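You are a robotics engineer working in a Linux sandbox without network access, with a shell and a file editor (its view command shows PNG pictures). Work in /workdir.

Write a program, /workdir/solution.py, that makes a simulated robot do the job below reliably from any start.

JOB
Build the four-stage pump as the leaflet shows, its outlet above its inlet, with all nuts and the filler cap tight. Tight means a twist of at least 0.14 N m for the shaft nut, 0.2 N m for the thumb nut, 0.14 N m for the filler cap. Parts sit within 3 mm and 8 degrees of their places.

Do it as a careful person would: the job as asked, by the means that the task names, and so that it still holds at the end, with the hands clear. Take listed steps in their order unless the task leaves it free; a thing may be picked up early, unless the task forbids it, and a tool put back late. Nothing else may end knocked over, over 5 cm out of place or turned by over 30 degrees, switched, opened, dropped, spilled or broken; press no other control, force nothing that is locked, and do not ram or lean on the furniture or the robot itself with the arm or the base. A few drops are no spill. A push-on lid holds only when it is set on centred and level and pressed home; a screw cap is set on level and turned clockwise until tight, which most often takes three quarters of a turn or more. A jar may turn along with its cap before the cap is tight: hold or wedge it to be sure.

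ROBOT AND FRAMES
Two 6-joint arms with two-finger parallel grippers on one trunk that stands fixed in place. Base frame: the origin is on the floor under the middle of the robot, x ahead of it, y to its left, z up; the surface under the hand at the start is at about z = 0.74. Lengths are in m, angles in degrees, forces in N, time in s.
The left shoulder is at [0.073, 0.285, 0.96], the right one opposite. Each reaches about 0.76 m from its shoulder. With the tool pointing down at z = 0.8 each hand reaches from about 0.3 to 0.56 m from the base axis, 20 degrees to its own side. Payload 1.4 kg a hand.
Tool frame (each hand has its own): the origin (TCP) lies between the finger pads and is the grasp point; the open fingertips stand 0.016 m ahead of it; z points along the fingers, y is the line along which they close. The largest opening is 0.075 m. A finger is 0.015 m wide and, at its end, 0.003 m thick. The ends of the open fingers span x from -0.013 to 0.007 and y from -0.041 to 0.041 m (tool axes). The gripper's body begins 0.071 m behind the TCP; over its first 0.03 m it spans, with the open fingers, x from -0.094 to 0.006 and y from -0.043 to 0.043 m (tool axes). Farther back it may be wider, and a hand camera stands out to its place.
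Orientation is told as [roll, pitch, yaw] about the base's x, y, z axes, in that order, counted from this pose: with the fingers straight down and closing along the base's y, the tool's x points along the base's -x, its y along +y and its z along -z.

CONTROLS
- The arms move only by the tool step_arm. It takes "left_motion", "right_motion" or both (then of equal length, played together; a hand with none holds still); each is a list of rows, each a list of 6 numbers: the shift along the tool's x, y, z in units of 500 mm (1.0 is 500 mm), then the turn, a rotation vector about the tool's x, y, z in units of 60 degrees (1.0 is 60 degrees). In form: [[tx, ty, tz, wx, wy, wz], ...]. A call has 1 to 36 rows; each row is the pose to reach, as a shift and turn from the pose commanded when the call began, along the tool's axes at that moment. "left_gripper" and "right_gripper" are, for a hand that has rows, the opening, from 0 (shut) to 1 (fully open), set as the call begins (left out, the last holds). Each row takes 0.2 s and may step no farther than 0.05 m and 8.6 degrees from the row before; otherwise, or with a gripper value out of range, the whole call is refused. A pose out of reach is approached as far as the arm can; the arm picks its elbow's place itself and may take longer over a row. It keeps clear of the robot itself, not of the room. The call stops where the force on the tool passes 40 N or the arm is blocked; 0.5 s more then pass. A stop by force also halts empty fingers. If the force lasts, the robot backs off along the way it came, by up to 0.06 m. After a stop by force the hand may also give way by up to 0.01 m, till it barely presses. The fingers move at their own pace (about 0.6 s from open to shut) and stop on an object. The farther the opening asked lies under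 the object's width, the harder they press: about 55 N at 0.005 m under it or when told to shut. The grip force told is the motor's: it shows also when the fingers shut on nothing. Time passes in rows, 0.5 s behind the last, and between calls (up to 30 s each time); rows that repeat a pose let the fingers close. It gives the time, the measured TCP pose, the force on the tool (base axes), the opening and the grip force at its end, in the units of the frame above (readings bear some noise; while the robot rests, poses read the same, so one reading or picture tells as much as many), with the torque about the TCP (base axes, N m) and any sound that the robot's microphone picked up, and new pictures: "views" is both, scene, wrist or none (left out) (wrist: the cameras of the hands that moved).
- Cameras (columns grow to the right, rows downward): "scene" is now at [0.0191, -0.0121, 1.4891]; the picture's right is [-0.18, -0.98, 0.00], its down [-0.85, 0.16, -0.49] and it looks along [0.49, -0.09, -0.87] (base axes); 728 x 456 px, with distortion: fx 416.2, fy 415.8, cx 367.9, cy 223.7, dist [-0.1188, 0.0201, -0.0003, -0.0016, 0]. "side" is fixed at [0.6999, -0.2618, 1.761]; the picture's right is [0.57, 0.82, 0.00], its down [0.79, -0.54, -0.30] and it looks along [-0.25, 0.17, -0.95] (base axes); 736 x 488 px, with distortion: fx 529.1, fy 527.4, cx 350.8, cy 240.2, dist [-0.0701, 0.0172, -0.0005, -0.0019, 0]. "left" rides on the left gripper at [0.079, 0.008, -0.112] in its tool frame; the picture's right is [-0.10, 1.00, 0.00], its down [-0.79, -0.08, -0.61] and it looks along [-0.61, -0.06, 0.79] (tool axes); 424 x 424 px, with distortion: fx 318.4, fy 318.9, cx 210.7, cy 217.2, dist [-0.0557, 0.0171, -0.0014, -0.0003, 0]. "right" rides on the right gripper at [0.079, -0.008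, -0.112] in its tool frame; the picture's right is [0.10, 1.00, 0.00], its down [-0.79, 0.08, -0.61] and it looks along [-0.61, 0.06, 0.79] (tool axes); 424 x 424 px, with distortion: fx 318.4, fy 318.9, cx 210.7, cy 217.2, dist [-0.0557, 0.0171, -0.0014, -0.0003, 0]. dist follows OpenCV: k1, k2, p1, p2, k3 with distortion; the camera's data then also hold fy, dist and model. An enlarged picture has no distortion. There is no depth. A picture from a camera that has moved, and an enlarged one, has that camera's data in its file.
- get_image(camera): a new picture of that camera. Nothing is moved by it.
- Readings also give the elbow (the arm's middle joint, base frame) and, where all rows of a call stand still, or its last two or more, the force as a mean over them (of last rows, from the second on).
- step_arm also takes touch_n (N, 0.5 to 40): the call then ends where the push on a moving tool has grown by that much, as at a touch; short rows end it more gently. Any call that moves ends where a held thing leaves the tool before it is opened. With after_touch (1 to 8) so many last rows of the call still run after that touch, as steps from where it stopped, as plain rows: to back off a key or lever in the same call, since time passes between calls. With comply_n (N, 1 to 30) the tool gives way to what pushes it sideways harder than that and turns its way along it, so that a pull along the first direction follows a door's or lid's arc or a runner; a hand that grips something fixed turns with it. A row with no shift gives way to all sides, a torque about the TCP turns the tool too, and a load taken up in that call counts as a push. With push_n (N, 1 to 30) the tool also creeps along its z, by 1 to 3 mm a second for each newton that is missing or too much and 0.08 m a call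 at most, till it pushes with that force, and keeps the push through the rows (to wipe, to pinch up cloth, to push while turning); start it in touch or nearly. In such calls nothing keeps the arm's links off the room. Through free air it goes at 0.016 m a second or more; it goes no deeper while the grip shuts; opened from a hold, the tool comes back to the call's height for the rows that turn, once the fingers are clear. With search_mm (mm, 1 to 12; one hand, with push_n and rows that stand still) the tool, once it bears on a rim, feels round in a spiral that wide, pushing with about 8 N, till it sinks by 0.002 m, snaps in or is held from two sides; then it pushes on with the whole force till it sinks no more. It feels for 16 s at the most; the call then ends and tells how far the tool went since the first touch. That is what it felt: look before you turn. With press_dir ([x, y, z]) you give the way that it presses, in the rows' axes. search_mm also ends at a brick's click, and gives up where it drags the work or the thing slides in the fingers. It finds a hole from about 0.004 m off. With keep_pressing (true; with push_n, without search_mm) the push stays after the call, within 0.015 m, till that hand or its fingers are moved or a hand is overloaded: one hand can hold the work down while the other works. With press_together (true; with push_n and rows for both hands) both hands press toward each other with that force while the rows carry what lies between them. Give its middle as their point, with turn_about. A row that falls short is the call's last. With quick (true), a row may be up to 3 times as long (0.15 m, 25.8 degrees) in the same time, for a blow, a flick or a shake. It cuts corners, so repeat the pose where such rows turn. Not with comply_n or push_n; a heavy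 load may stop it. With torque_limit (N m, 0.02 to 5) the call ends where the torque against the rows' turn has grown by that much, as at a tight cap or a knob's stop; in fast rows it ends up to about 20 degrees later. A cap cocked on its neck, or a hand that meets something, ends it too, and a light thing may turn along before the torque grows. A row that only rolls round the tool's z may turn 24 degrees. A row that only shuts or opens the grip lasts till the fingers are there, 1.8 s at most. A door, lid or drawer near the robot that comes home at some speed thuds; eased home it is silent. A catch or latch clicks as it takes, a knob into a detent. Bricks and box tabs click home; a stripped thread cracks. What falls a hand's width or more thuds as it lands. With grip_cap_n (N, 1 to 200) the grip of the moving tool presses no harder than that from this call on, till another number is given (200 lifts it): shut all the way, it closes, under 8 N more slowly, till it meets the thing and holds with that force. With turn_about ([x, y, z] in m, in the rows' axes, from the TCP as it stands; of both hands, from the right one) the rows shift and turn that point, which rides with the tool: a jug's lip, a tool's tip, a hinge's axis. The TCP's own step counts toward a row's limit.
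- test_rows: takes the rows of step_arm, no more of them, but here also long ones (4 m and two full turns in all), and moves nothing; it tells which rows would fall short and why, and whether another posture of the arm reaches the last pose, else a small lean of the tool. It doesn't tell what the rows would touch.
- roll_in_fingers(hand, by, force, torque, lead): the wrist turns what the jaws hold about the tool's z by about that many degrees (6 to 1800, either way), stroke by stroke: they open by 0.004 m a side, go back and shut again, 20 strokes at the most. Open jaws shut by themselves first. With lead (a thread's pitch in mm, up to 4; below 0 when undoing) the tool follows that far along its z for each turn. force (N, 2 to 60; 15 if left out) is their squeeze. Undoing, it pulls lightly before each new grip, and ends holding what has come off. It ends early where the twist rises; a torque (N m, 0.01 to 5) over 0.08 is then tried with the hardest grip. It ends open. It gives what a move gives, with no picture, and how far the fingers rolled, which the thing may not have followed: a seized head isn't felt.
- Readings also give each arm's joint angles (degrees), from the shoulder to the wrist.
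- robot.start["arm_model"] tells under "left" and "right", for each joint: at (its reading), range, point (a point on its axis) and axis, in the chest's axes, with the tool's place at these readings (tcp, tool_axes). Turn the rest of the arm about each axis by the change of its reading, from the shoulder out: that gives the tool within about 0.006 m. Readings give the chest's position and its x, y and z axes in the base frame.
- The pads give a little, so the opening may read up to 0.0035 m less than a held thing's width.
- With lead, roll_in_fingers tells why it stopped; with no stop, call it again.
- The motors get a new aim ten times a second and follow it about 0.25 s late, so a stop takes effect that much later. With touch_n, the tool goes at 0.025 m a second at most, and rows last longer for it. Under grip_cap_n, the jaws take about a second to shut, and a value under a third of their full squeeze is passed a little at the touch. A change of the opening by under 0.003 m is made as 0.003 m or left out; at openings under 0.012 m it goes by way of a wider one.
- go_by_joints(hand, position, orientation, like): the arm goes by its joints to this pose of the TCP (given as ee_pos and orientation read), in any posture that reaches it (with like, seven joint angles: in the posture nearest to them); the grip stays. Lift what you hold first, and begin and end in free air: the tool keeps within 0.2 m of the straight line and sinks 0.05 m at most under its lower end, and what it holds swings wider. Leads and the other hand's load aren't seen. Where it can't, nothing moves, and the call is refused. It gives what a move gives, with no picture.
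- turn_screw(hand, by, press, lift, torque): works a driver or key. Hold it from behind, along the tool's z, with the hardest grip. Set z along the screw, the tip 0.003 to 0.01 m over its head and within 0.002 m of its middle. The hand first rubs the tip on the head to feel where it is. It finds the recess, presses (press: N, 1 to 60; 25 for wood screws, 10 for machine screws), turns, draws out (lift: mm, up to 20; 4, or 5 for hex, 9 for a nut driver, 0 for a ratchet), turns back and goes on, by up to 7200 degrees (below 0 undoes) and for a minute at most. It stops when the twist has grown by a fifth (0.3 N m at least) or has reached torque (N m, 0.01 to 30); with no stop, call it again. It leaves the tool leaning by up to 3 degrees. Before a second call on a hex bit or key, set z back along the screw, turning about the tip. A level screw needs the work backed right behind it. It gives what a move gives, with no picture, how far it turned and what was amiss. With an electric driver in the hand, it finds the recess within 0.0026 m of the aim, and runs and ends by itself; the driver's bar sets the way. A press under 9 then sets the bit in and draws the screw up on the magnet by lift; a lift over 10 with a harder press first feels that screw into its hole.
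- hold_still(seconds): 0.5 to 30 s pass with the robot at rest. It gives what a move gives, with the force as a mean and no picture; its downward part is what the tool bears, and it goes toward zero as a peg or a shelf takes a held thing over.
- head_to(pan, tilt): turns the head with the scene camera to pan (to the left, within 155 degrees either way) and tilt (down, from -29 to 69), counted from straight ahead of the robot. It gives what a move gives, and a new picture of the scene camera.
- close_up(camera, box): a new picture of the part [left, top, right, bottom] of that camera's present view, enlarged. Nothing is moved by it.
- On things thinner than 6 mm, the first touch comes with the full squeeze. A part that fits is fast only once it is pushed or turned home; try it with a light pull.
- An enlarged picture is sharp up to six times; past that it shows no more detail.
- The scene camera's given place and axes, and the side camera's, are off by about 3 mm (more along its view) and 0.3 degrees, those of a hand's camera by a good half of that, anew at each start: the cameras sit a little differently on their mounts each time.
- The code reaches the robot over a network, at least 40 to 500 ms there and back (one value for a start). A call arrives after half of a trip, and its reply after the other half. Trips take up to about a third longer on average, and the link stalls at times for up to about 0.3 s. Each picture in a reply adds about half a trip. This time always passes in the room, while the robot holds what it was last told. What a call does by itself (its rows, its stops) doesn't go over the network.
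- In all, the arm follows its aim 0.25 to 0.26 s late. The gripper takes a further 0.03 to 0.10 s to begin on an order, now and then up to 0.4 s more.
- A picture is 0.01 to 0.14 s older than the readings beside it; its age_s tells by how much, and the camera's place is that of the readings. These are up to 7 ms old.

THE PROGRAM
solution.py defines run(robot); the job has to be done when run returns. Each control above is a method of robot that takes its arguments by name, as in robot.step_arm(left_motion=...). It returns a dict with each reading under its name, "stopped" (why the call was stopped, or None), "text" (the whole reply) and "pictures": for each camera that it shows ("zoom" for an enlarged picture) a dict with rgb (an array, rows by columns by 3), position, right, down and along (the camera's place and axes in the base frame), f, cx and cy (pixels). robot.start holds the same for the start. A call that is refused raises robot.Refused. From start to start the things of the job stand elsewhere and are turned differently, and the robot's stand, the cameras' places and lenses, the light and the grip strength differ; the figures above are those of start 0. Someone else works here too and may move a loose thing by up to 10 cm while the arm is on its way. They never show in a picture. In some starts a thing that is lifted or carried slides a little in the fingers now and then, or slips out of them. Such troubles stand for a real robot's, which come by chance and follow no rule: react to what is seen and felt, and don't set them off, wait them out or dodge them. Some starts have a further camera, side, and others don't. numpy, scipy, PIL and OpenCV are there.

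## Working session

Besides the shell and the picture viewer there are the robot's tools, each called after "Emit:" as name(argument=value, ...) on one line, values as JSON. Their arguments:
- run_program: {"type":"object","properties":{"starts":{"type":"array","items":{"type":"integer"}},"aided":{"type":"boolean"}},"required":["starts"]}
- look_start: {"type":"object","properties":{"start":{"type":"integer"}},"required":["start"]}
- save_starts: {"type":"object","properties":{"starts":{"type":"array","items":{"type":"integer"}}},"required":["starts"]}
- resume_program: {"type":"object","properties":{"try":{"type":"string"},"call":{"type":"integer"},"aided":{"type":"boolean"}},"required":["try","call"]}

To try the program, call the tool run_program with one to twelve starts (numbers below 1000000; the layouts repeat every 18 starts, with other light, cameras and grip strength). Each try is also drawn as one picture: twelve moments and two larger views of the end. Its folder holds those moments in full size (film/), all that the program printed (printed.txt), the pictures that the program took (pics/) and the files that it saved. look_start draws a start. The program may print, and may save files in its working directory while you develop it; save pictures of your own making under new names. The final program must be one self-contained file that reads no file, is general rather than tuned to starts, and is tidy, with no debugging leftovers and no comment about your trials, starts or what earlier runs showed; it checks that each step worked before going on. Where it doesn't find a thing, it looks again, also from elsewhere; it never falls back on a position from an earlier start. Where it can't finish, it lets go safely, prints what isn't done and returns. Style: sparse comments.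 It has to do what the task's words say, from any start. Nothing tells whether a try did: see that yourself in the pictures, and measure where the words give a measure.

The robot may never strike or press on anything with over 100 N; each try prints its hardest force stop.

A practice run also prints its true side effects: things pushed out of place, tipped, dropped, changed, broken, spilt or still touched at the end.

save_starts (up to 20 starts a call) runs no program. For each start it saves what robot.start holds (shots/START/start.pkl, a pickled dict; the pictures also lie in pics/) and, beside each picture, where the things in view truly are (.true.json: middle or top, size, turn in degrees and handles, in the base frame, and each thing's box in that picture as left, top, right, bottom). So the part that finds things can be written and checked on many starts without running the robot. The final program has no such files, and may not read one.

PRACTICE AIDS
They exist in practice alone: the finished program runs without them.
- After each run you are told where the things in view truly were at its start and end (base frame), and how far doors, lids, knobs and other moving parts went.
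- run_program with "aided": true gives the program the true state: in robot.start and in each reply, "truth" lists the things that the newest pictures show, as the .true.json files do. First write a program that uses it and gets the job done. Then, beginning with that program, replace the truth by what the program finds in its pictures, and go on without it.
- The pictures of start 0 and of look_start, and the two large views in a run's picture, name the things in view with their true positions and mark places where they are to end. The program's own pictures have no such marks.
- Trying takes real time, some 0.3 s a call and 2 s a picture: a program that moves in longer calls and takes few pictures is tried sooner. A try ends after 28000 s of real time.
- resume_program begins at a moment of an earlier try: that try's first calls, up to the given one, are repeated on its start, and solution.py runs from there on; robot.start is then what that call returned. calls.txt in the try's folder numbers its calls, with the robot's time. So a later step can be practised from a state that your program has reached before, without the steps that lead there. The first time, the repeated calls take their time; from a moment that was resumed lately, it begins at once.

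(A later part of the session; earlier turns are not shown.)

View /tmp/m.png

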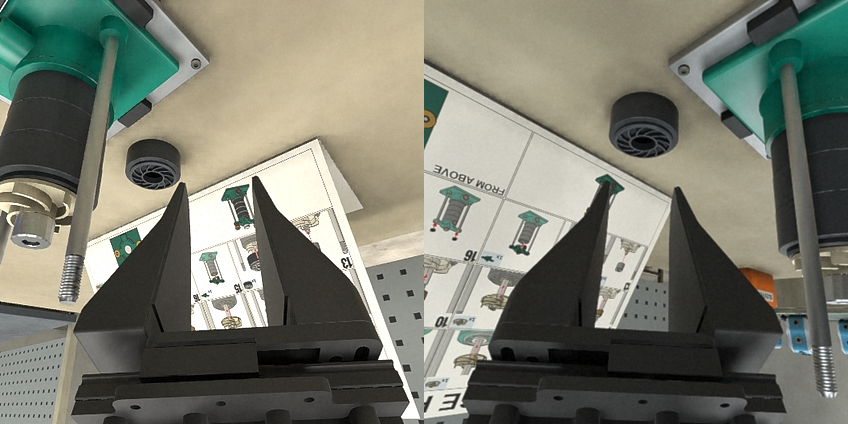

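```bash
cd /workdir; ls; wc -l src/*.py dev/*.py; cat src/a_geometry.py src/d_arm.py
```

```text
bak
dev
pics
runs
shots
solution.py
src
start0
tools
   138 src/a_geometry.py
   259 src/b_vision.py
   199 src/c_models.py
   246 src/d_arm.py
   180 src/e_bench.py
   170 src/f_plan.py
   200 src/g_survey.py
   571 src/h_job.py
    31 dev/common.py
     1 dev/full.py
    57 dev/harness.py
   101 dev/lib.py
    19 dev/p2.py
     5 dev/scenes.py
     6 dev/sub.py
    33 dev/sum.py
    28 dev/torque.py
    35 dev/twist.py
    16 dev/v.py
    16 dev/wrist.py
  2311 total
"""Builds the four-stage pump with two arms, guided by the head and hand cameras."""
from contextlib import suppress
from functools import lru_cache
from types import SimpleNamespace

import cv2
import numpy as np
from scipy import ndimage
from scipy.spatial.transform import Rotation

UP = np.array([0.0, 0.0, 1.0])
FLIP = np.diag([-1.0, 1.0, -1.0])
EYE = np.eye(3)
DEG = np.pi / 180


class Trouble(Exception):
    """A step did not work out."""


def unit(v):
    return v / np.linalg.norm(v, axis=-1, keepdims=True)


def wrap(a, period=360.0):
    return (a + period / 2) % period - period / 2


def rotation(vector):
    return Rotation.from_rotvec(vector).as_matrix()


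def rotvec(R):
    return Rotation.from_matrix(R).as_rotvec()


def about(axis, angle):
    """Rotations by angles in radians about the x (0), y (1) or z (2) axis."""
    R = np.zeros(np.shape(angle) + (3, 3))
    i, j = (axis + 1) % 3, (axis + 2) % 3
    R[..., axis, axis] = 1
    R[..., i, i] = R[..., j, j] = np.cos(angle)
    R[..., j, i] = np.sin(angle)
    R[..., i, j] = -np.sin(angle)
    return R


def apply(R, v):
    return (R @ np.asarray(v, float)[..., None])[..., 0]


def leaning(heading, lean):
    """Tool axes with a level closing line and the fingers leaning toward the heading."""
    return about(2, np.multiply(heading, DEG)) @ about(1, np.multiply(lean, -DEG)) @ FLIP


def toward(heading):
    return about(2, np.multiply(heading, DEG))[..., 0]


def bearing(v):
    return np.arctan2(v[..., 1], v[..., 0]) / DEG


def box_points(middle, half):
    return middle + np.array([[x, y, z] for x in (-1, 1) for y in (-1, 1) for z in (-1, 1)]) * half


def upright(R):
    """The least turn that stands these axes upright."""
    return rotation(np.cross(R[:, 2], UP))


class Linkage:
    """Closed-form kinematics of one arm; all six angles are zero with the tool straight down."""

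    SHOULDER, UPPER, FORE, WRIST = 0.02, 0.264, (0.245, 0.06), 0.0739
    HAND = np.array([0.044, 0.0, 0.1663])

    def __init__(self, start, hand):
        model = start["arm_model"][hand]
        points = np.array(model["point"]) @ np.array(start["chest axes"]) + start["chest position"]
        self.base = np.array([points[0, 0], points[0, 1], points[1, 2]])
        side = 1 if hand == "left" else -1
        self.signs = np.array([-side, 1, 1, 1, side, side])
        self.limits = np.sort(self.from_readings(np.transpose(model["range"])).T, axis=1)

    def from_readings(self, readings):
        return (np.array(readings, float)[..., [0, 1, 3, 4, 5, 6]] - [0, 0, 90, 90, 90, 0]) * self.signs * DEG

    def joints(self, q):
        """Places of the elbow, the forearm's end and the wrist, and the hand's turn."""
        swing = about(2, q[..., 0])
        pitch = np.cumsum(q[..., 1:4], axis=-1)
        upper, fore, wrist = (swing @ about(1, pitch[..., k]) for k in range(3))
        elbow = self.base + swing[..., 0] * self.SHOULDER + upper[..., 2] * self.UPPER
        end = elbow + fore[..., 0] * self.FORE[0] + fore[..., 2] * self.FORE[1]
        return elbow, end, end - wrist[..., 2] * self.WRIST, wrist @ about(0, q[..., 4]) @ about(2, q[..., 5])

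    def forearm(self, q):
        """Points along the forearm and the link to the wrist."""
        _, end, wrist, _ = self.joints(q)
        along = (about(2, q[..., 0]) @ about(1, q[..., 1] + q[..., 2]))[..., 0]
        return np.stack([(end + wrist) / 2] + [end - back * along for back in (0, 0.05, 0.1, 0.15, 0.2)], axis=-2)

    def forward(self, q):
        _, _, wrist, turn = self.joints(q)
        return wrist - turn @ self.HAND, turn @ FLIP

    def inverse(self, p, R):
        """Joint angles; not a number where the pose is beyond the arm's length."""
        turn = R @ FLIP
        w = p + turn @ self.HAND - self.base
        swing = np.arctan2(w[..., 1], w[..., 0])
        M = about(2, -swing) @ turn
        pitch = np.arctan2(M[..., 0, 2], M[..., 2, 2])
        x = np.hypot(w[..., 0], w[..., 1]) - self.SHOULDER + self.WRIST * np.sin(pitch)
        z = w[..., 2] + self.WRIST * np.cos(pitch)
        fore = np.hypot(*self.FORE)
        cosine = (x * x + z * z - self.UPPER ** 2 - fore ** 2) / (2 * self.UPPER * fore)
        bend = np.arccos(np.where(np.abs(cosine) < 1, cosine, np.nan))
        shoulder = np.arctan2(x, z) - np.arctan2(fore * np.sin(bend), self.UPPER + fore * np.cos(bend))
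        elbow = bend - np.arctan2(*self.FORE)
        return np.stack([swing, shoulder, elbow, pitch - shoulder - elbow,
                         -np.arcsin(M[..., 1, 2]), np.arctan2(M[..., 1, 0], M[..., 1, 1])], axis=-1)

    def refined(self, q, p, R):
        """Joint angles near q that agree with a measured pose."""
        places, axes = self.forward(q + np.vstack([np.zeros(6), 1e-3 * np.eye(6)]))
        misses = np.c_[(p - places) / 0.0001, rotvec(R @ axes.transpose(0, 2, 1)) / (0.04 * DEG)]
        J = (misses[0] - misses[1:]).T / 1e-3
        return q + np.linalg.solve(J.T @ J + np.eye(6) / (0.06 * DEG) ** 2, J.T @ misses[0])

    def margin(self, q):
        """Degrees left to the nearest joint limit; a nearly straight elbow counts as one."""
        room = np.minimum(q - self.limits[:, 0], self.limits[:, 1] - q).min(axis=-1)
        bend = q[..., 2] + np.arctan2(*self.FORE)
        return np.nan_to_num(np.minimum(room, (bend - 9 * DEG) / 4) / DEG, nan=-90.0)


# ---------------------------------------------------------------- the arms

def between(a, b, shares):
    """Poses on the straight way from pose a to pose b."""
    shares = np.asarray(shares, float)[:, None]
    return a[0] + shares * (b[0] - a[0]), rotation(shares * rotvec(b[1] @ a[1].T)) @ a[1]


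def resampled(way, marks):
    return np.array([np.interp(marks, np.arange(len(way)), joint) for joint in way.T]).T


def spread(way, shares):
    """Postures at these shares of a way's length."""
    lengths = np.r_[0, np.cumsum(travel(way) + 1e-9)]
    return resampled(way, np.interp(shares * lengths[-1], lengths, np.arange(len(way))))


def travel(way):
    return np.linalg.norm(np.diff(way, axis=0) * [2, 2, 2, 1, 1, 0.5], axis=1)


class Arm:
    """One arm, moved in true coordinates by way of an error model learnt from its camera."""

    # Joint offsets, sag, shift and turn of the arm's base, shift and turn of the tool.
    SPREAD = np.r_[np.array([0.7, 0.7, 0.7, 4, 2.5, 3, 0.5, 0.5, 1, 0.5]) * DEG,
                   [0.015] * 3, [0.4 * DEG] * 3, [0.003] * 3, [0.7 * DEG] * 3]
    STICTION = np.array([0.12, 0.33, 0.22, 0.2, 0.25, 0.22]) * DEG
    STIFFNESS = np.array([80, 80, 80, 15, 15, 15])

    def __init__(self, robot, hand):
        self.robot, self.hand = robot, hand
        self.side = 1 if hand == "left" else -1
        self.link = Linkage(robot.start, hand)
        self.errors = np.zeros(len(self.SPREAD))
        self.doubt = np.diag(self.SPREAD)
        self.sightings = []
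        self.finger_shift = np.zeros(3)
        self.read(robot.start)
        self.lens = View(robot.start["pictures"][hand])
        self.mount = self.lens.seen_from(*self.link.forward(self.q))
        self.aim, self.adrift = self.q, True
        self.home = self.link.inverse(np.array([0.22, 0.47 * self.side, 0.98]), leaning(30 * self.side, 20))
        self.held = None

    def read(self, reply):
        turn = Rotation.from_euler("xyz", reply[self.hand + "_orientation"], degrees=True).as_matrix()
        self.q = self.link.refined(self.link.from_readings(reply[self.hand + "_joint angles"]),
                                   reply[self.hand + "_ee_pos"], turn @ FLIP)
        self.width = reply[self.hand + "_width"]
        self.force = np.array(reply[self.hand + "_ft_force"])
        self.torque = np.array(reply[self.hand + "_ft_torque"])
        return reply

    @staticmethod
    def bend(q, e):
        pitch = np.cumsum(q[..., 1:4], axis=-1)
        sag = np.zeros(q.shape)
        sag[..., 1:4] = e[6:9] * np.sin(pitch + [0, np.pi / 2, 0])
        sag[..., 4] = e[9] * np.cos(pitch[..., 2]) * np.sin(q[..., 4])
        return e[:6] + sag

    def pose(self, q=None, errors=None):
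        """True pose of the tool at these readings."""
        q = self.q if q is None else q
        e = self.errors if errors is None else errors
        p, R = self.link.forward(q + self.bend(q, e))
        R = R @ rotation(e[19:22])
        p = p + R @ (e[16:19] + self.finger_shift) - self.link.base
        tilt = rotation(e[13:16])
        return self.link.base + e[10:13] + apply(tilt, p), tilt @ R

    def angles(self, p, R):
        """Readings at which the tool truly has this pose."""
        e = self.errors
        back = rotation(-e[13:16])
        R = back @ R
        p = apply(back, p - self.link.base - e[10:13]) + self.link.base - R @ (e[16:19] + self.finger_shift)
        true = self.link.inverse(p, R @ rotation(-e[19:22]))
        return true - self.bend(true - self.bend(true - e[:6], e), e)

    def margin(self, p, R):
        return self.link.margin(self.angles(p, R))

    def narrow_limits(self):
        """The joints' stops lie at true angles, so what a reading is off by is lost from its range."""
        shift = -2 * self.errors[:6]
        self.link.limits += np.c_[shift.clip(min=0), shift.clip(max=0)]
        self.link.limits[3, 1] -= 4 * DEG

    def forearm(self, p, R):
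        """True points along the forearm with the tool at this pose."""
        q = self.angles(p, R)
        return self.link.forearm(q + self.bend(q, self.errors)) + self.errors[10:13]

    def camera(self, q=None, errors=None):
        p, R = self.pose(q, errors)
        return p + R @ (self.mount[0] - self.finger_shift), R @ self.mount[1]

    def look(self, points):
        """An enlarged picture of the points, placed where the camera truly is."""
        box = self.lens.box_round(points, self.camera())
        view = View(self.robot.close_up(camera=self.hand, box=box)["pictures"]["zoom"])
        axes = view.R @ self.mount[1].T
        self.q = self.link.refined(self.q, view.p - axes @ self.mount[0], axes)
        view.p, view.R = self.camera()
        p, R = self.pose()
        for solid in finger_solids(self.width):
            view.cover(p + solid @ R.T)
        return view

    def find_fingers(self):
        """Measures where the open fingers lie before the camera."""
        p, R = self.pose()
        view = self.look(p + box_points([-0.005, 0, 0], [0.005, 0.047, 0.016]) @ R.T)
        view.mask[:] = 0
        p, R = self.pose()
        fit = fit_model(view, finger_edges(self.width), p, R, slack(2, 0.17))
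        if fit.score > 0.55:
            self.finger_shift = self.finger_shift + (fit.t - p) @ R
        return fit.score > 0.55

    def misjudged(self, q, errors, t):
        """The twist by which a thing at t would seem off if the errors were these."""
        (p, R), (p1, R1) = self.camera(q), self.camera(q, errors)
        turn = R @ R1.T
        return np.r_[p + turn @ (t - p1) - t, rotvec(turn)]

    def uncertainty(self, t):
        """One-sigma twists of a thing at t as this arm's camera sees it."""
        B = np.array([self.misjudged(self.q, self.errors + 0.01 * d, t) / 0.01 for d in self.doubt.T]).T
        return np.linalg.cholesky(B @ B.T + slack(0.6, 0.15) ** 2)

    def learn(self, view, fit, t, R):
        """Refines the error model from a fit of a thing whose true pose is (t, R)."""
        weight = np.linalg.inv(np.linalg.cholesky(fit.cov + slack(0.4, 0.12) ** 2))
        self.sightings.append((self.q, (fit.t - view.p) @ view.R, view.R.T @ fit.R, t, R, weight))

        def residuals(x):
            rows = []
            for q, seen_t, seen_R, t, R, weight in self.sightings:
                p, axes = self.camera(q, x * self.SPREAD)
                rows.append(weight @ np.r_[p + axes @ seen_t - t, rotvec(axes @ seen_R @ R.T)])
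            return np.concatenate(rows)

        x = self.errors / self.SPREAD
        for round_ in range(3):
            r = residuals(x)
            J = np.array([residuals(x + 1e-3 * d) - r for d in np.eye(len(x))]).T / 1e-3
            weights = 1 / np.sqrt(1 + (r / 3) ** 2) if round_ else np.ones(len(r))
            H = (J * weights[:, None]).T @ J + np.eye(len(x))
            x = x - np.linalg.solve(H, J.T @ (weights * r) + x)
        self.errors = x * self.SPREAD
        self.doubt = self.SPREAD[:, None] * np.linalg.cholesky(np.linalg.inv(H))
        return np.abs(residuals(x)).max()

    def nearest(self, p, R):
        """The posture at this place with the least extra lean."""
        tilts = rotation(np.outer(np.arange(0, 41, 2) * -DEG, np.cross(UP, unit((p - self.link.base) * [1, 1, 0]))))
        q = self.angles(p, tilts @ R)
        margins = self.link.margin(q)
        return q[np.argmax(margins.clip(max=2))]

    def send(self, aims, grip=None, **options):
        """Plays joint aims as rows; tells whether they ran to the end."""
        for k in range(0, len(aims), 36):
            p0, R0 = self.link.forward(self.aim)
            p, R = self.link.forward(aims[k:k + 36])
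            rows = np.c_[(p - p0) @ R0 / 0.5, rotvec(R0.T @ R) / DEG / 60]
            order = {self.hand + "_motion": rows.tolist(), **options}
            if grip is not None:
                order[self.hand + "_gripper"] = float(np.clip(grip / 0.075, 0, 1))
            self.reply = self.read(self.robot.step_arm(**order))
            short = self.reply["stopped"] or "out of reach" in self.reply["text"]
            self.aim = self.q if short else aims[k:k + 36][-1]
            self.adrift = self.adrift or bool(short)
            if self.held and ("left the tool" in self.reply["text"] or not self.holds(self.held.size)):
                name, self.held = self.held.name, None
                raise Trouble("the %s slipped out of the fingers" % name)
            if short:
                return False
        return True

    def with_lead(self, way, keep):
        """Aims that lead each joint by as much as its friction and the load hold it back."""
        if self.held:
            heights = self.link.forward(way[:, None] + 1e-3 * np.vstack([np.zeros(6), np.eye(6)]))[0][..., 2]
            way = way + (heights[:, 1:] - heights[:, :1]) / 1e-3 * self.held.size.weight / self.STIFFNESS
        lead = np.clip(self.aim - way[0], -keep * self.STICTION, keep * self.STICTION)
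        aims = way + np.linspace(1, 0, len(way))[:, None] * (self.aim - way[0] - lead)
        aims[0] += lead
        for k, step in enumerate(np.diff(way, axis=0), 1):
            full = np.sign(step) * np.maximum(self.STICTION, np.sign(step) * lead)
            lead = lead + np.clip(full - lead, -10 * np.abs(step), 10 * np.abs(step))
            aims[k] += lead
        return np.clip(aims, self.link.limits[:, 0] + 0.005, self.link.limits[:, 1] - 0.005)

    def follow(self, path, speed=0.2, spin=38.0, keep=1.0, haste=(1.0,), **options):
        """Goes through joint postures, in m/s and degrees/s scaled along the way by haste, easing into the last."""
        way = np.vstack([self.q, path])
        if np.isnan(way).any():
            raise Trouble("a pose is out of reach")
        way = self.with_lead(resampled(way, np.linspace(0, len(way) - 1, min(12 * len(way), 320))), keep)
        p, R = self.link.forward(way)
        turns = np.linalg.norm(rotvec(R[:-1].transpose(0, 2, 1) @ R[1:]), axis=1) / DEG
        haste = np.interp(np.linspace(0, 1, len(turns)), np.linspace(0, 1, len(haste)), haste)
        rows = np.r_[0, np.cumsum(np.maximum(np.linalg.norm(np.diff(p, axis=0), axis=1) / speed, turns / spin) / haste)] / 0.2
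        paces = np.r_[np.ones(int(rows[-1]) + 1), 0.4, 0.1]
        marks = np.interp(np.cumsum(paces) / paces.sum() * rows[-1], rows, np.arange(len(rows)))
        return self.send(resampled(way, marks), **options)

    def straight(self, p, R=None, **options):
        start = self.pose()
        goal = p, start[1] if R is None else R
        return self.follow(self.angles(*between(start, goal, np.linspace(0, 1, 7)[1:])), **options)

    def settle(self, p, R, within=0.0007, tries=5):
        """Nudges the tool to a pose, with the first three joints alone once its turn is right."""
        for _ in range(tries):
            here, axes = self.pose()
            if np.linalg.norm(rotvec(axes @ R.T)) > 0.9 * DEG:
                goal = self.angles(p, R)
            elif np.linalg.norm((here - p) * [1, 1, 0.6]) > within:
                J = (self.pose(self.q + 1e-3 * np.eye(6)[:3])[0] - here).T / 1e-3
                goal = self.q + np.r_[np.linalg.solve(J.T @ J + 1e-4 * EYE, J.T @ (p - here)), 0, 0, 0]
            else:
                break
            self.follow(goal, speed=0.012, keep=4.0)
        return np.linalg.norm(self.pose()[0] - p)

    def grip(self, width, **options):
        self.send(self.aim[None], grip=width, **options)
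        return self.width

    def holds(self, size):
        return abs(self.width - 2 * size.waist + 0.001) < 0.004

    def jump(self, q):
        """Goes to a posture by the joints, which also makes the aim known again."""
        p, R = self.link.forward(q)
        angles = Rotation.from_matrix(R @ FLIP).as_euler("xyz", degrees=True)
        self.read(self.robot.go_by_joints(hand=self.hand, position=p.tolist(), orientation=angles.tolist()))
        self.aim, self.adrift = q, False
```

```bash
cd /workdir; cat src/h_job.py | sed -n 1,420p
```

```text
# ---------------------------------------------------------------- the job

PITCH = 0.00125


class Job:
    def __init__(self, robot):
        self.robot = robot
        self.arms = [Arm(robot, hand) for hand in ("left", "right")]
        self.head = HeadCamera(robot)
        self.bench = self.planner = None
        self.done = 0
        self.mishaps = (Trouble, robot.Refused, np.linalg.LinAlgError)

    # ------------------------------------------------------------ getting about

    def go(self, arm, goal, without=None, **options):
        """Moves to a posture by the shortest way that is clear, slowly where it is tight."""
        def with_lifts(q):
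            p, R = arm.pose(q)
            back = unit((arm.link.base - p) * [1, 1, 0])
            along = -unit(R[:, 2] * [1, 1, 0] - R[:, 0] * [1, 1, 0])
            shifts = [0.05 * UP, 0.05 * along + 0.01 * UP, 0.07 * (along + UP), 0.12 * UP,
                      0.12 * back + (1.02 - p[2]) * UP, (1.06 - p[2]) * UP]
            return [q] + [lifted for lifted in (arm.nearest(p + shift, R) for shift in shifts) if arm.link.margin(lifted) > 0]

        load = arm.held and arm.held.balls()
        routes = [np.array([arm.q, a, b, goal]) for a in with_lifts(arm.q) for b in with_lifts(goal)]
        routes.sort(key=lambda route: travel(route).sum())
        best, spare = None, -np.inf
        for route in routes:
            way = spread(route, 0.5 - 0.5 * np.cos(np.linspace(0, np.pi, 40 + int(12 * travel(route).sum()))))
            p, R = arm.pose(way)
            gap = self.bench.clearance(arm, p, R, options.get("grip", arm.width), without, load)
            ends = [gap[k] - 0.002 + 0.15 * np.linalg.norm(p - p[k], axis=1) for k in (0, -1)]
            room = (gap - np.minimum(np.minimum(*ends), 0.025)).min()
            if room > spare:
                best, spare = (way, gap), room
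                least = gap.min(), gap[0], gap[-1]
            if spare >= 0:
                break
        log("go", arm.hand, "spare %.1f" % (spare * 1e3), np.array(least) * 1e3)
        way, gap = best
        if not arm.follow(way[1:], haste=np.clip(ndimage.minimum_filter1d(gap, 5) / 0.035, 0.25, 1), **options):
            raise Trouble("the arm was stopped: %s" % arm.reply["stopped"])

    def nearest_arm(self, t):
        return min(self.arms, key=lambda arm: np.linalg.norm(arm.link.base - t))

    def park(self, arm):
        if np.abs(arm.q - arm.home).max() > 5 * DEG:
            self.go(arm, arm.home, speed=0.24)
        if arm.adrift:
            arm.jump(arm.home)

    def view_from(self, arm, target, distance, turn=0.0, lean=25.0, roll=0.0):
        """Moves the hand's camera to where it sees the target past the fingers."""
        extra = np.stack(np.meshgrid([0, -12, 12, -25, 25], [0, 8, 16, 26], [0, 0.03, 0.06, 0.1, 0.15]), -1).reshape(-1, 3)
        R = leaning(bearing(target - arm.link.base) + turn + extra[:, 0], lean + extra[:, 1]) @ about(2, roll * DEG)
        p = target - R @ arm.mount[1] @ unit(np.array([0, -0.3, 1])) * (distance + extra[:, 2:]) - R @ arm.mount[0]
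        cost = self.bench.strain(arm, p, R, arm.width, least=0.02) + np.abs(extra) @ [0.02, 0.04, 10]
        if not np.isfinite(cost.min()):
            raise Trouble("there is no place to look from")
        q = arm.angles(p[cost.argmin()], R[cost.argmin()])
        self.go(arm, q)
        if arm.adrift:
            arm.jump(q)

    # ------------------------------------------------------------ looking

    def calibrate(self, arm):
        bench = self.bench
        for turn, lean, distance, roll in ((0, 25, 0.32, 0), (-25, 40, 0.26, 0), (25, 20, 0.26, 0), (30, 45, 0.26, 12),
                                           (-25, 15, 0.28, -12), (0, 35, 0.22, 0)):
            self.view_from(arm, bench.at(0, 0.04), distance, turn, lean, roll)
            view = arm.look(box_points(bench.at(0, 0.09), [0.09, 0.1, 0.11]))
            fit = search_model(view, bench.edges(), bench.t, bench.R, arm.uncertainty(bench.t))
            if fit.score > 0.4:
                arm.learn(view, fit, bench.t, bench.R)
            log("calib", arm.hand, "%.2f" % fit.score, (fit.t - bench.t) * 1e3)
        arm.narrow_limits()
        ok = arm.find_fingers()
        log("fingers", ok, arm.finger_shift * 1e3, arm.errors[:6] / DEG)

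    def find(self, name):
        """The loose parts of a kind: from the head, then more closely, then from the hands."""
        bench = self.bench
        for arm in self.arms:
            self.park(arm)
        looks = [(self.head, None)] + [(self.head, np.array([x, y, TABLE])) for x in (0.4, 0.68) for y in (0, 0.33, -0.33)]
        looks += [(arm, bench.t + [x, y * arm.side, 0]) for x, y in ((0.13, 0.03), (0, 0.16), (-0.12, 0.03)) for arm in self.arms]
        for camera, spot in looks:
            with suppress(Trouble):
                if camera is not self.head:
                    self.view_from(camera, spot, 0.3)
                Survey(bench, camera, None if spot is None else box_points(spot, [0.18, 0.2, 0]))
            if camera is not self.head:
                self.park(camera)
            parts = [part for part in bench.loose if part.name == name]
            if parts:
                return parts
        raise Trouble("the %s is nowhere to be seen" % name)

    def sight(self, arm, part, cov=None):
        """Measures a loose part with the hand's camera."""
        view, edges = arm.look(part.outline(0.014 if cov is None else 0.006)), part_edges(part.name)
        fit = Fit(part.t, part.R) if cov is None else fit_model(view, edges, part.t, part.R, widened(cov, 0.9, [0.4, 0.4, 1]))
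        B = arm.uncertainty(part.t)
        B = widened(B @ B.T, 4 if cov is None else 2, [0.3, 0.3, 5])
        for yaw in np.arange(0, part.size.period % 360 or 1, 10):
            if fit.score < 0.6:
                fit = max(fit, search_model(view, edges, part.t, about(2, yaw * DEG) @ part.R, B, 0.6, 3), key=by_score)
        log("sight", part.name, "%.2f" % fit.score, (fit.t - part.t) * 1e3, rotvec(fit.R) / DEG)
        keep("sight", view, name=part.name, t=fit.t, Rt=fit.R, score=fit.score)
        if fit.score < 0.35:
            self.bench.loose.remove(part)
            raise Trouble("the %s is not where it was" % part.name)
        part.t, part.R = fit.t, upright(fit.R) @ fit.R
        return fit.cov

    def see_held(self, arm):
        """Measures how the part lies in the fingers; tells whether that is still as it was thought to."""
        held = arm.held
        p, R = arm.pose()
        fit = Fit(p, R)
        for margin, shift, turn, tries in ((0.006, 1.0, 3, 6), (0.014, 3.0, 12, 24)):
            if fit.score < 0.38:
                view = arm.look(p + held.outline(margin) @ R.T)
                p, R = arm.pose()
                B = np.kron(np.eye(2), R) @ slack([shift, 0.5, shift], [1, turn, 1])
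                fit = max(fit, search_model(view, part_edges(held.name), p + R @ held.t, R @ held.R, B, 0.45, tries), key=by_score)
        t, axes = (fit.t - p) @ R, R.T @ fit.R
        log("held", held.name, "%.2f" % fit.score, (t - held.t) * 1e3, rotvec(axes @ held.R.T) / DEG)
        keep("held", view, name=held.name, t=fit.t, Rt=fit.R, score=fit.score)
        if fit.score < 0.3:
            return False
        steady = np.linalg.norm(t - held.t) < 0.006 and axes[:, 2] @ held.R[:, 2] > np.cos(9 * DEG)
        held.t, held.R = t, axes
        return steady

    def see_pump(self, arm, height):
        """The pump's pose as this arm finds it from where it is."""
        bench = self.bench
        view = arm.look(box_points(bench.at(0, height), [0.03, 0.06, 0.07]))
        if arm.held:
            p, R = arm.pose()
            view.cover(p + arm.held.outline(0.001) @ R.T)
        B = arm.uncertainty(bench.t)
        fit = search_model(view, bench.edges(), bench.t, bench.R, widened(B @ B.T, 0.7, 0.1), 0.45, 4)
        log("pump", "%.2f" % fit.score, (fit.t + fit.R[:, 2] * height - bench.at(0, height)) * 1e3, rotvec(fit.R @ bench.R.T) / DEG)
        keep("pump", view, t=fit.t, Rt=fit.R, score=fit.score, built=[(b.name, b.t, b.R) for b in bench.built], bench=(bench.t, bench.R))
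        return view, (fit if fit.score > 0.35 else Fit(bench.t, bench.R))

    def see_on_post(self, arm, place, heights):
        """The pump as found from here, and the height of a part's foot on its post, if it is near one of these."""
        size = KINDS[place.name]
        _, pump = self.see_pump(arm, min(max(heights) + 0.02, 0.17))
        yaws = [place.yaw] if place.yaw is not None else np.arange(0, size.period, 7) if place.torque else [0]
        guesses = [Part(place.name, pump.t + pump.R @ [0, place.y, z], pump.R @ about(2, yaw * DEG)) for z in heights for yaw in yaws]
        view = arm.look(np.vstack([part.outline(0.008) for part in guesses]))
        fit = Fit(pump.t, pump.R)
        for part in guesses:
            fit = max(fit, fit_model(view, self.bench.edges_of(part, pump), part.t, part.R, slack([0.6, 0.6, 2], [1, 1, 3])),
                      key=by_score)
            if fit.score > 0.6:
                break
        t = (fit.t - pump.t) @ pump.R
        log("on post", place.name, "%.2f" % fit.score, t * 1e3, rotvec(fit.R) / DEG)
        keep("post", view, name=place.name, t=fit.t, Rt=fit.R, score=fit.score)
        return pump, (t[2] if fit.score > 0.42 else None)

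    # ------------------------------------------------------------ handling

    def hover(self, plan):
        arm, part = plan.arm, plan.part
        p, R = grasp_pose(part.name, part.t, plan.pick, plan.lean)
        self.go(arm, arm.nearest(p + (part.size.height + 0.035) * UP, R), grip=0.075)
        return self.sight(arm, part)

    def pick(self, plan, cov):
        arm, part, size = plan.arm, plan.part, plan.part.size
        p, R = grasp_pose(part.name, part.t, plan.pick, plan.lean)
        self.go(arm, arm.nearest(p + (size.height - size.tips + 0.008) * UP, R), speed=0.08, grip=size.opening)
        self.sight(arm, part, cov)
        p, R = grasp_pose(part.name, part.t, plan.pick, plan.lean)
        arm.settle(*arm.pose(arm.nearest(p + (size.height - size.tips + 0.004) * UP, R)), within=0.0015)
        arm.straight(p, R, speed=0.04)
        miss = arm.settle(p, R)
        if miss > 0.005:
            raise Trouble("the fingers do not get round the %s" % part.name)
        arm.grip(size.squeeze)
        log("gripped", part.name, "miss %.1f" % (miss * 1e3), "width %.1f" % (arm.width * 1e3), (arm.pose()[0] - p) * 1e3, arm.force)
        if not arm.holds(size):
            raise Trouble("the fingers missed the %s" % part.name)
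        p, R = arm.pose()
        arm.held = Part(part.name, (part.t - p) @ R * [1, 0, 1], R.T @ part.R)
        self.bench.loose.remove(part)
        arm.follow(arm.nearest(p + 0.025 * UP, R), speed=0.06)

    def carrying(self, arm, t, heading, yaw=None, tilt=0.0):
        """The tool's pose that has the held part at t, upright or tipped back about its middle."""
        held = arm.held
        R = leaning(heading, np.arctan2(-held.R[0, 2], -held.R[2, 2]) / DEG)
        R = upright(R @ held.R) @ R
        if yaw is not None:
            R = about(2, wrap(yaw - bearing((R @ held.R)[:, 0]), held.size.period) * DEG) @ R
        R = rotation(tilt * DEG * toward(heading - 90)) @ R
        return t + held.size.height / 2 * (UP - R @ held.R[:, 2]) - R @ held.t, R

    def let_go(self, arm, width):
        arm.held = None
        arm.grip(width)

    def set_down(self, arm, spot, heading):
        self.go(arm, arm.angles(*self.carrying(arm, spot + 0.015 * UP, heading)))
        self.see_held(arm)
        for z in (0.005, 0.001, -0.003, -0.006):
            p, R = self.carrying(arm, spot + z * UP, heading)
            arm.straight(p, R, speed=0.03)
            if arm.pose()[0][2] > p[2] + 0.002:
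                break
        p, R = arm.pose()
        part = Part(arm.held.name, p + R @ arm.held.t, upright(R @ arm.held.R) @ R @ arm.held.R)
        log("set down", part.name, (part.t - spot) * 1e3)
        self.let_go(arm, part.size.opening)
        self.bench.loose.append(part)
        arm.follow(arm.nearest(p + (part.size.height + 0.01) * UP, R), speed=0.06)

    def put_aside(self, arm):
        options = []
        for spot in self.planner.free_spots(arm.held):
            for heading in bearing(spot - arm.link.base) + np.array([0, -20, 20, -40, 40]):
                p, R = self.carrying(arm, spot, heading)
                options.append((self.bench.strain(arm, p[None], R[None], arm.held.size.opening)[0], spot, heading))
        cost, spot, heading = min(options, key=lambda option: option[0], default=(np.inf, None, None))
        if not np.isfinite(cost):
            raise Trouble("there is no room to set the %s down" % arm.held.name)
        self.set_down(arm, spot, heading)

    def pull_nearer(self, part):
        """Hooks the shut fingertips into the bore of a part that is too far to grip, and draws it in."""
        arm = self.nearest_arm(part.t)
        heading = bearing(part.t - arm.link.base)

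        def hook(lean):
            return grasp_pose(part.name, part.t + (part.size.height - 0.003 - part.size.tips) * UP, heading, lean)

        leans = np.arange(30, 64.0)
        cost = self.bench.strain(arm, *hook(leans), 0.0, part)
        if not np.isfinite(cost.min()):
            raise Trouble("the %s is out of reach" % part.name)
        p, R = hook(leans[cost.argmin()])
        self.go(arm, arm.nearest(p + 0.025 * UP, R), grip=0.075)
        self.sight(arm, part, self.sight(arm, part))
        p, R = hook(leans[cost.argmin()])
        ways = -np.linspace(0.01, 0.05, 5)[:, None, None] * toward(heading + np.array([0, -25, 25, -50, 50]))
        room = gaps(part.t + ways, part.size.radius, self.bench.blocks(part) + self.bench.tray).min(0)
        way = ways[-1, room.clip(max=0.015).argmax()]
        arm.grip(0.0)
        arm.straight(p + 0.01 * UP, R, speed=0.04)
        arm.settle(p + 0.008 * UP, R, within=0.001)
        arm.straight(p - 0.001 * UP, R, speed=0.02)
        log("hooked", leans[cost.argmin()], (arm.pose()[0] - p) * 1e3, arm.force)
        arm.straight(p + way - 0.001 * UP, R, speed=0.03)
        log("pulled", (arm.pose()[0] - p - way) * 1e3, arm.force)
        arm.straight(p + way + 0.03 * UP, R, speed=0.06)
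        self.bench.loose.remove(part)
        self.bench.loose.append(Part(part.name, part.t + way, part.R))

    def fetch(self, place):
        """Takes a part in a grip that suits its place, setting it down on the way if need be."""
        for _ in range(4):
            plan = self.planner.best(place, self.find(place.name))
            if not np.isfinite(plan.cost):
                self.pull_nearer(plan.part)
                continue
            cov = self.hover(plan)
            self.planner.last = plan = self.planner.refined(plan, place)
            log("plan", place.name, plan.arm.hand, {k: np.round(v, 3).tolist() for k, v in vars(plan).items() if k not in ("arm", "part", "cell", "turn") and v is not None})
            if np.isfinite(plan.cost):
                self.pick(plan, cov)
                if plan.spot is None:
                    return plan
                self.set_down(plan.arm, plan.spot, plan.place)
        raise Trouble("there is no good grip on the %s" % place.name)

    # ------------------------------------------------------------ putting parts on

    def tilt_for(self, arm, place, heading):
        """How far to tip a diffuser back, so that the fingers' roots pass the rods."""
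        tilts = np.arange(5.0) if place.name == "diffuser" else np.zeros(1)
        poses = [self.carrying(arm, self.bench.at(place.y, place.rest + 0.003), heading, tilt=tilt) for tilt in tilts]
        gap = self.bench.clearance(arm, *map(np.array, zip(*poses)), arm.width + 0.002)
        return tilts[gap.clip(max=0.003).argmax()]

    def line_up(self, arm, place, heading):
        """Brings the held part right over its post; gives the tool's pose for each height and turn of the part."""
        pump, tilt = Fit(self.bench.t, self.bench.R), 0.0

        def pose_at(z, turn=0.0):
            yaw = None if place.yaw is None else bearing(pump.R[:, 0]) + place.yaw + turn
            return self.carrying(arm, pump.t + pump.R @ [0, place.y, z], heading + turn, yaw, tilt)

        self.go(arm, arm.angles(*pose_at(place.entry + HOVER)))
        for _ in range(3):
            if not self.see_held(arm):
                raise Trouble("the %s has slid in the fingers" % place.name)
            _, pump = self.see_pump(arm, place.entry - 0.02)
            tilt = self.tilt_for(arm, place, heading)
            log("tilt", tilt)
            goal = pose_at(place.entry + 0.004)
            if np.linalg.norm(arm.pose()[0] - goal[0]) < 0.0012:
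                break
            arm.straight(*goal, speed=0.03)
            miss = arm.settle(*goal)
            log("lined up %.1f" % (miss * 1e3))
        return pose_at

    def wiggle(self, arm, pose_at, z, radius, twist):
        """Rubs round in a circle while bearing lightly down."""
        path = []
        for angle in np.arange(30, 721, 30):
            size = min(1, angle / 120, (720 - angle) / 120)
            p, R = pose_at(z, twist * size * np.sin(angle * DEG / 2))
            path.append(arm.angles(p + radius * size * toward(angle), R))
        arm.follow(path, speed=0.01, spin=12)

    def lower(self, arm, place, pose_at, goal):
        """Lowers the held part along its post, easing it past what it catches on; gives the height reached."""
        def height():
            return goal + arm.pose()[0][2] - pose_at(goal)[0][2]

        marks = np.r_[place.entry - np.array([0.003, 0.01, 0.018, 0.026, 0.045]), place.seat + np.array([0.02, 0.01])]
        last = goal - (0.002 if goal < place.rest + 0.001 else 0)
        for z in sorted(marks[(marks > goal + 0.003) & (marks < place.entry)], reverse=True) + [last]:
            arm.straight(*pose_at(z), speed=0.03)
            log("lower %.1f" % (z * 1e3), (arm.pose()[0] - pose_at(z)[0]) * 1e3, arm.force)
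            for radius, twist in ((0, 0), (0.0015, 4), (0.003, 10)):
                if height() < max(z, goal) + 0.0025:
                    break
                if radius:
                    self.wiggle(arm, pose_at, height() - 0.005, radius, twist * (place.name == "impeller"))
                arm.straight(*pose_at(min(z, max(z - 0.003, height() - 0.006))), speed=0.03)
                log("wiggled" if radius else "pushed", (arm.pose()[0] - pose_at(z)[0]) * 1e3, arm.force)
            if height() > max(z, goal) + 0.0025:
                break
        return height()

    def put_on(self, place):
        plan = self.fetch(place)
        arm = plan.arm
        for _ in range(3):
            pose_at = self.line_up(arm, place, plan.place)
            z = self.lower(arm, place, pose_at, plan.lowest)
            if z < max(place.entry - (0.025 if place.name == "diffuser" else 0.004), plan.lowest + 0.0025):
                break
            arm.straight(*pose_at(place.entry + HOVER), speed=0.04)
        else:
            raise Trouble("the %s does not go onto its post" % place.name)
        if place.torque:
            free = self.planner.turning_room(arm, place, plan.lean)[:plan.cell[1]][::-1]
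            turn = min(90, 5 * np.argmin(np.r_[free, False]))
            log("first turn", turn, "z %.1f" % (z * 1e3))
            arm.follow([arm.angles(*pose_at(z - 0.0015, -a)) for a in np.linspace(0, turn, 10)[1:]], spin=30, torque_limit=place.torque)
        self.let_go(arm, KINDS[place.name].release)
        return arm

    def inspect(self, arm, place):
        """Height of a part on its post, seen from the front; None if it is not there."""
        heights = np.arange(place.seat, place.entry, 0.005)
        for turn, distance in ((0, 0.2), (25 * arm.side, 0.22)):
            self.view_from(arm, self.bench.at(place.y, place.seat + 0.02), distance, turn, 30)
            for guesses in (heights[:3], heights[3:]):
                z = self.see_on_post(arm, place, guesses)[1] if len(guesses) else None
                if z is not None:
                    return z
        return None

    def press_home(self, arm, place, z):
        """Bears on a hanging part on both sides of its post and rubs it down."""
        size, bench = KINDS[place.name], self.bench
        width, top = {"diffuser": (0.03, size.height), "impeller": (0.022, 0.009), "head": (0.036, HEAD.top * MM)}.get(
            place.name, (0.013, size.height))
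        headings, leans = self.planner.headings, np.arange(20, 66, 2.5)[:, None]

        def bearing_on(pump, z, heading, lean):
            R = leaning(heading, lean)
            return pump.t + pump.R @ [0, place.y, z + top] - R @ CORNER, R

        cost = sum(bench.strain(arm, *bearing_on(bench, height, headings, leans), width, least=-0.002) for height in (z, place.seat))
        i, k = np.unravel_index((cost + (HEADINGS / 30) ** 2 + leans / 40).argmin(), cost.shape)
        if not np.isfinite(cost[i, k]):
            raise Trouble("the %s hangs out of reach" % place.name)
        self.go(arm, arm.angles(*bearing_on(bench, z + 0.012, headings[k], leans[i, 0])), grip=width + 0.012)
        _, pump = self.see_pump(arm, z + 0.04)

        def pose_at(z, turn=0.0):
            return bearing_on(pump, z, headings[k] + turn, leans[i, 0])

        arm.settle(*pose_at(z + 0.004), within=0.001)
        arm.grip(width)
        self.wiggle(arm, pose_at, z - 0.003, 0.002, 10 * (place.name == "impeller"))
        arm.straight(*pose_at(max(place.seat - 0.002, z - 0.008)), speed=0.02)
        arm.straight(*pose_at(z + 0.01), speed=0.05, grip=width + 0.012)

    def tighten(self, at_hand, place, z, until=None, firm=False):
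        """Turns a nut down stroke by stroke, until two strokes in a row stop at its torque; firm adds a harder one."""
        size, bench = KINDS[place.name], self.bench
        arm, lean, first, last = self.planner.strokes(place, at_hand)
        log("strokes", arm.hand, lean, first, last)
        for other in self.arms:
            if other is not arm:
                self.park(other)
        headings = np.linspace(last, first, 3)
        posts = np.tile(bench.at(place.y, place.seat), (3, 1))

        def pose_at(z, heading):
            post = [np.interp(heading, headings, axis) for axis in posts.T]
```

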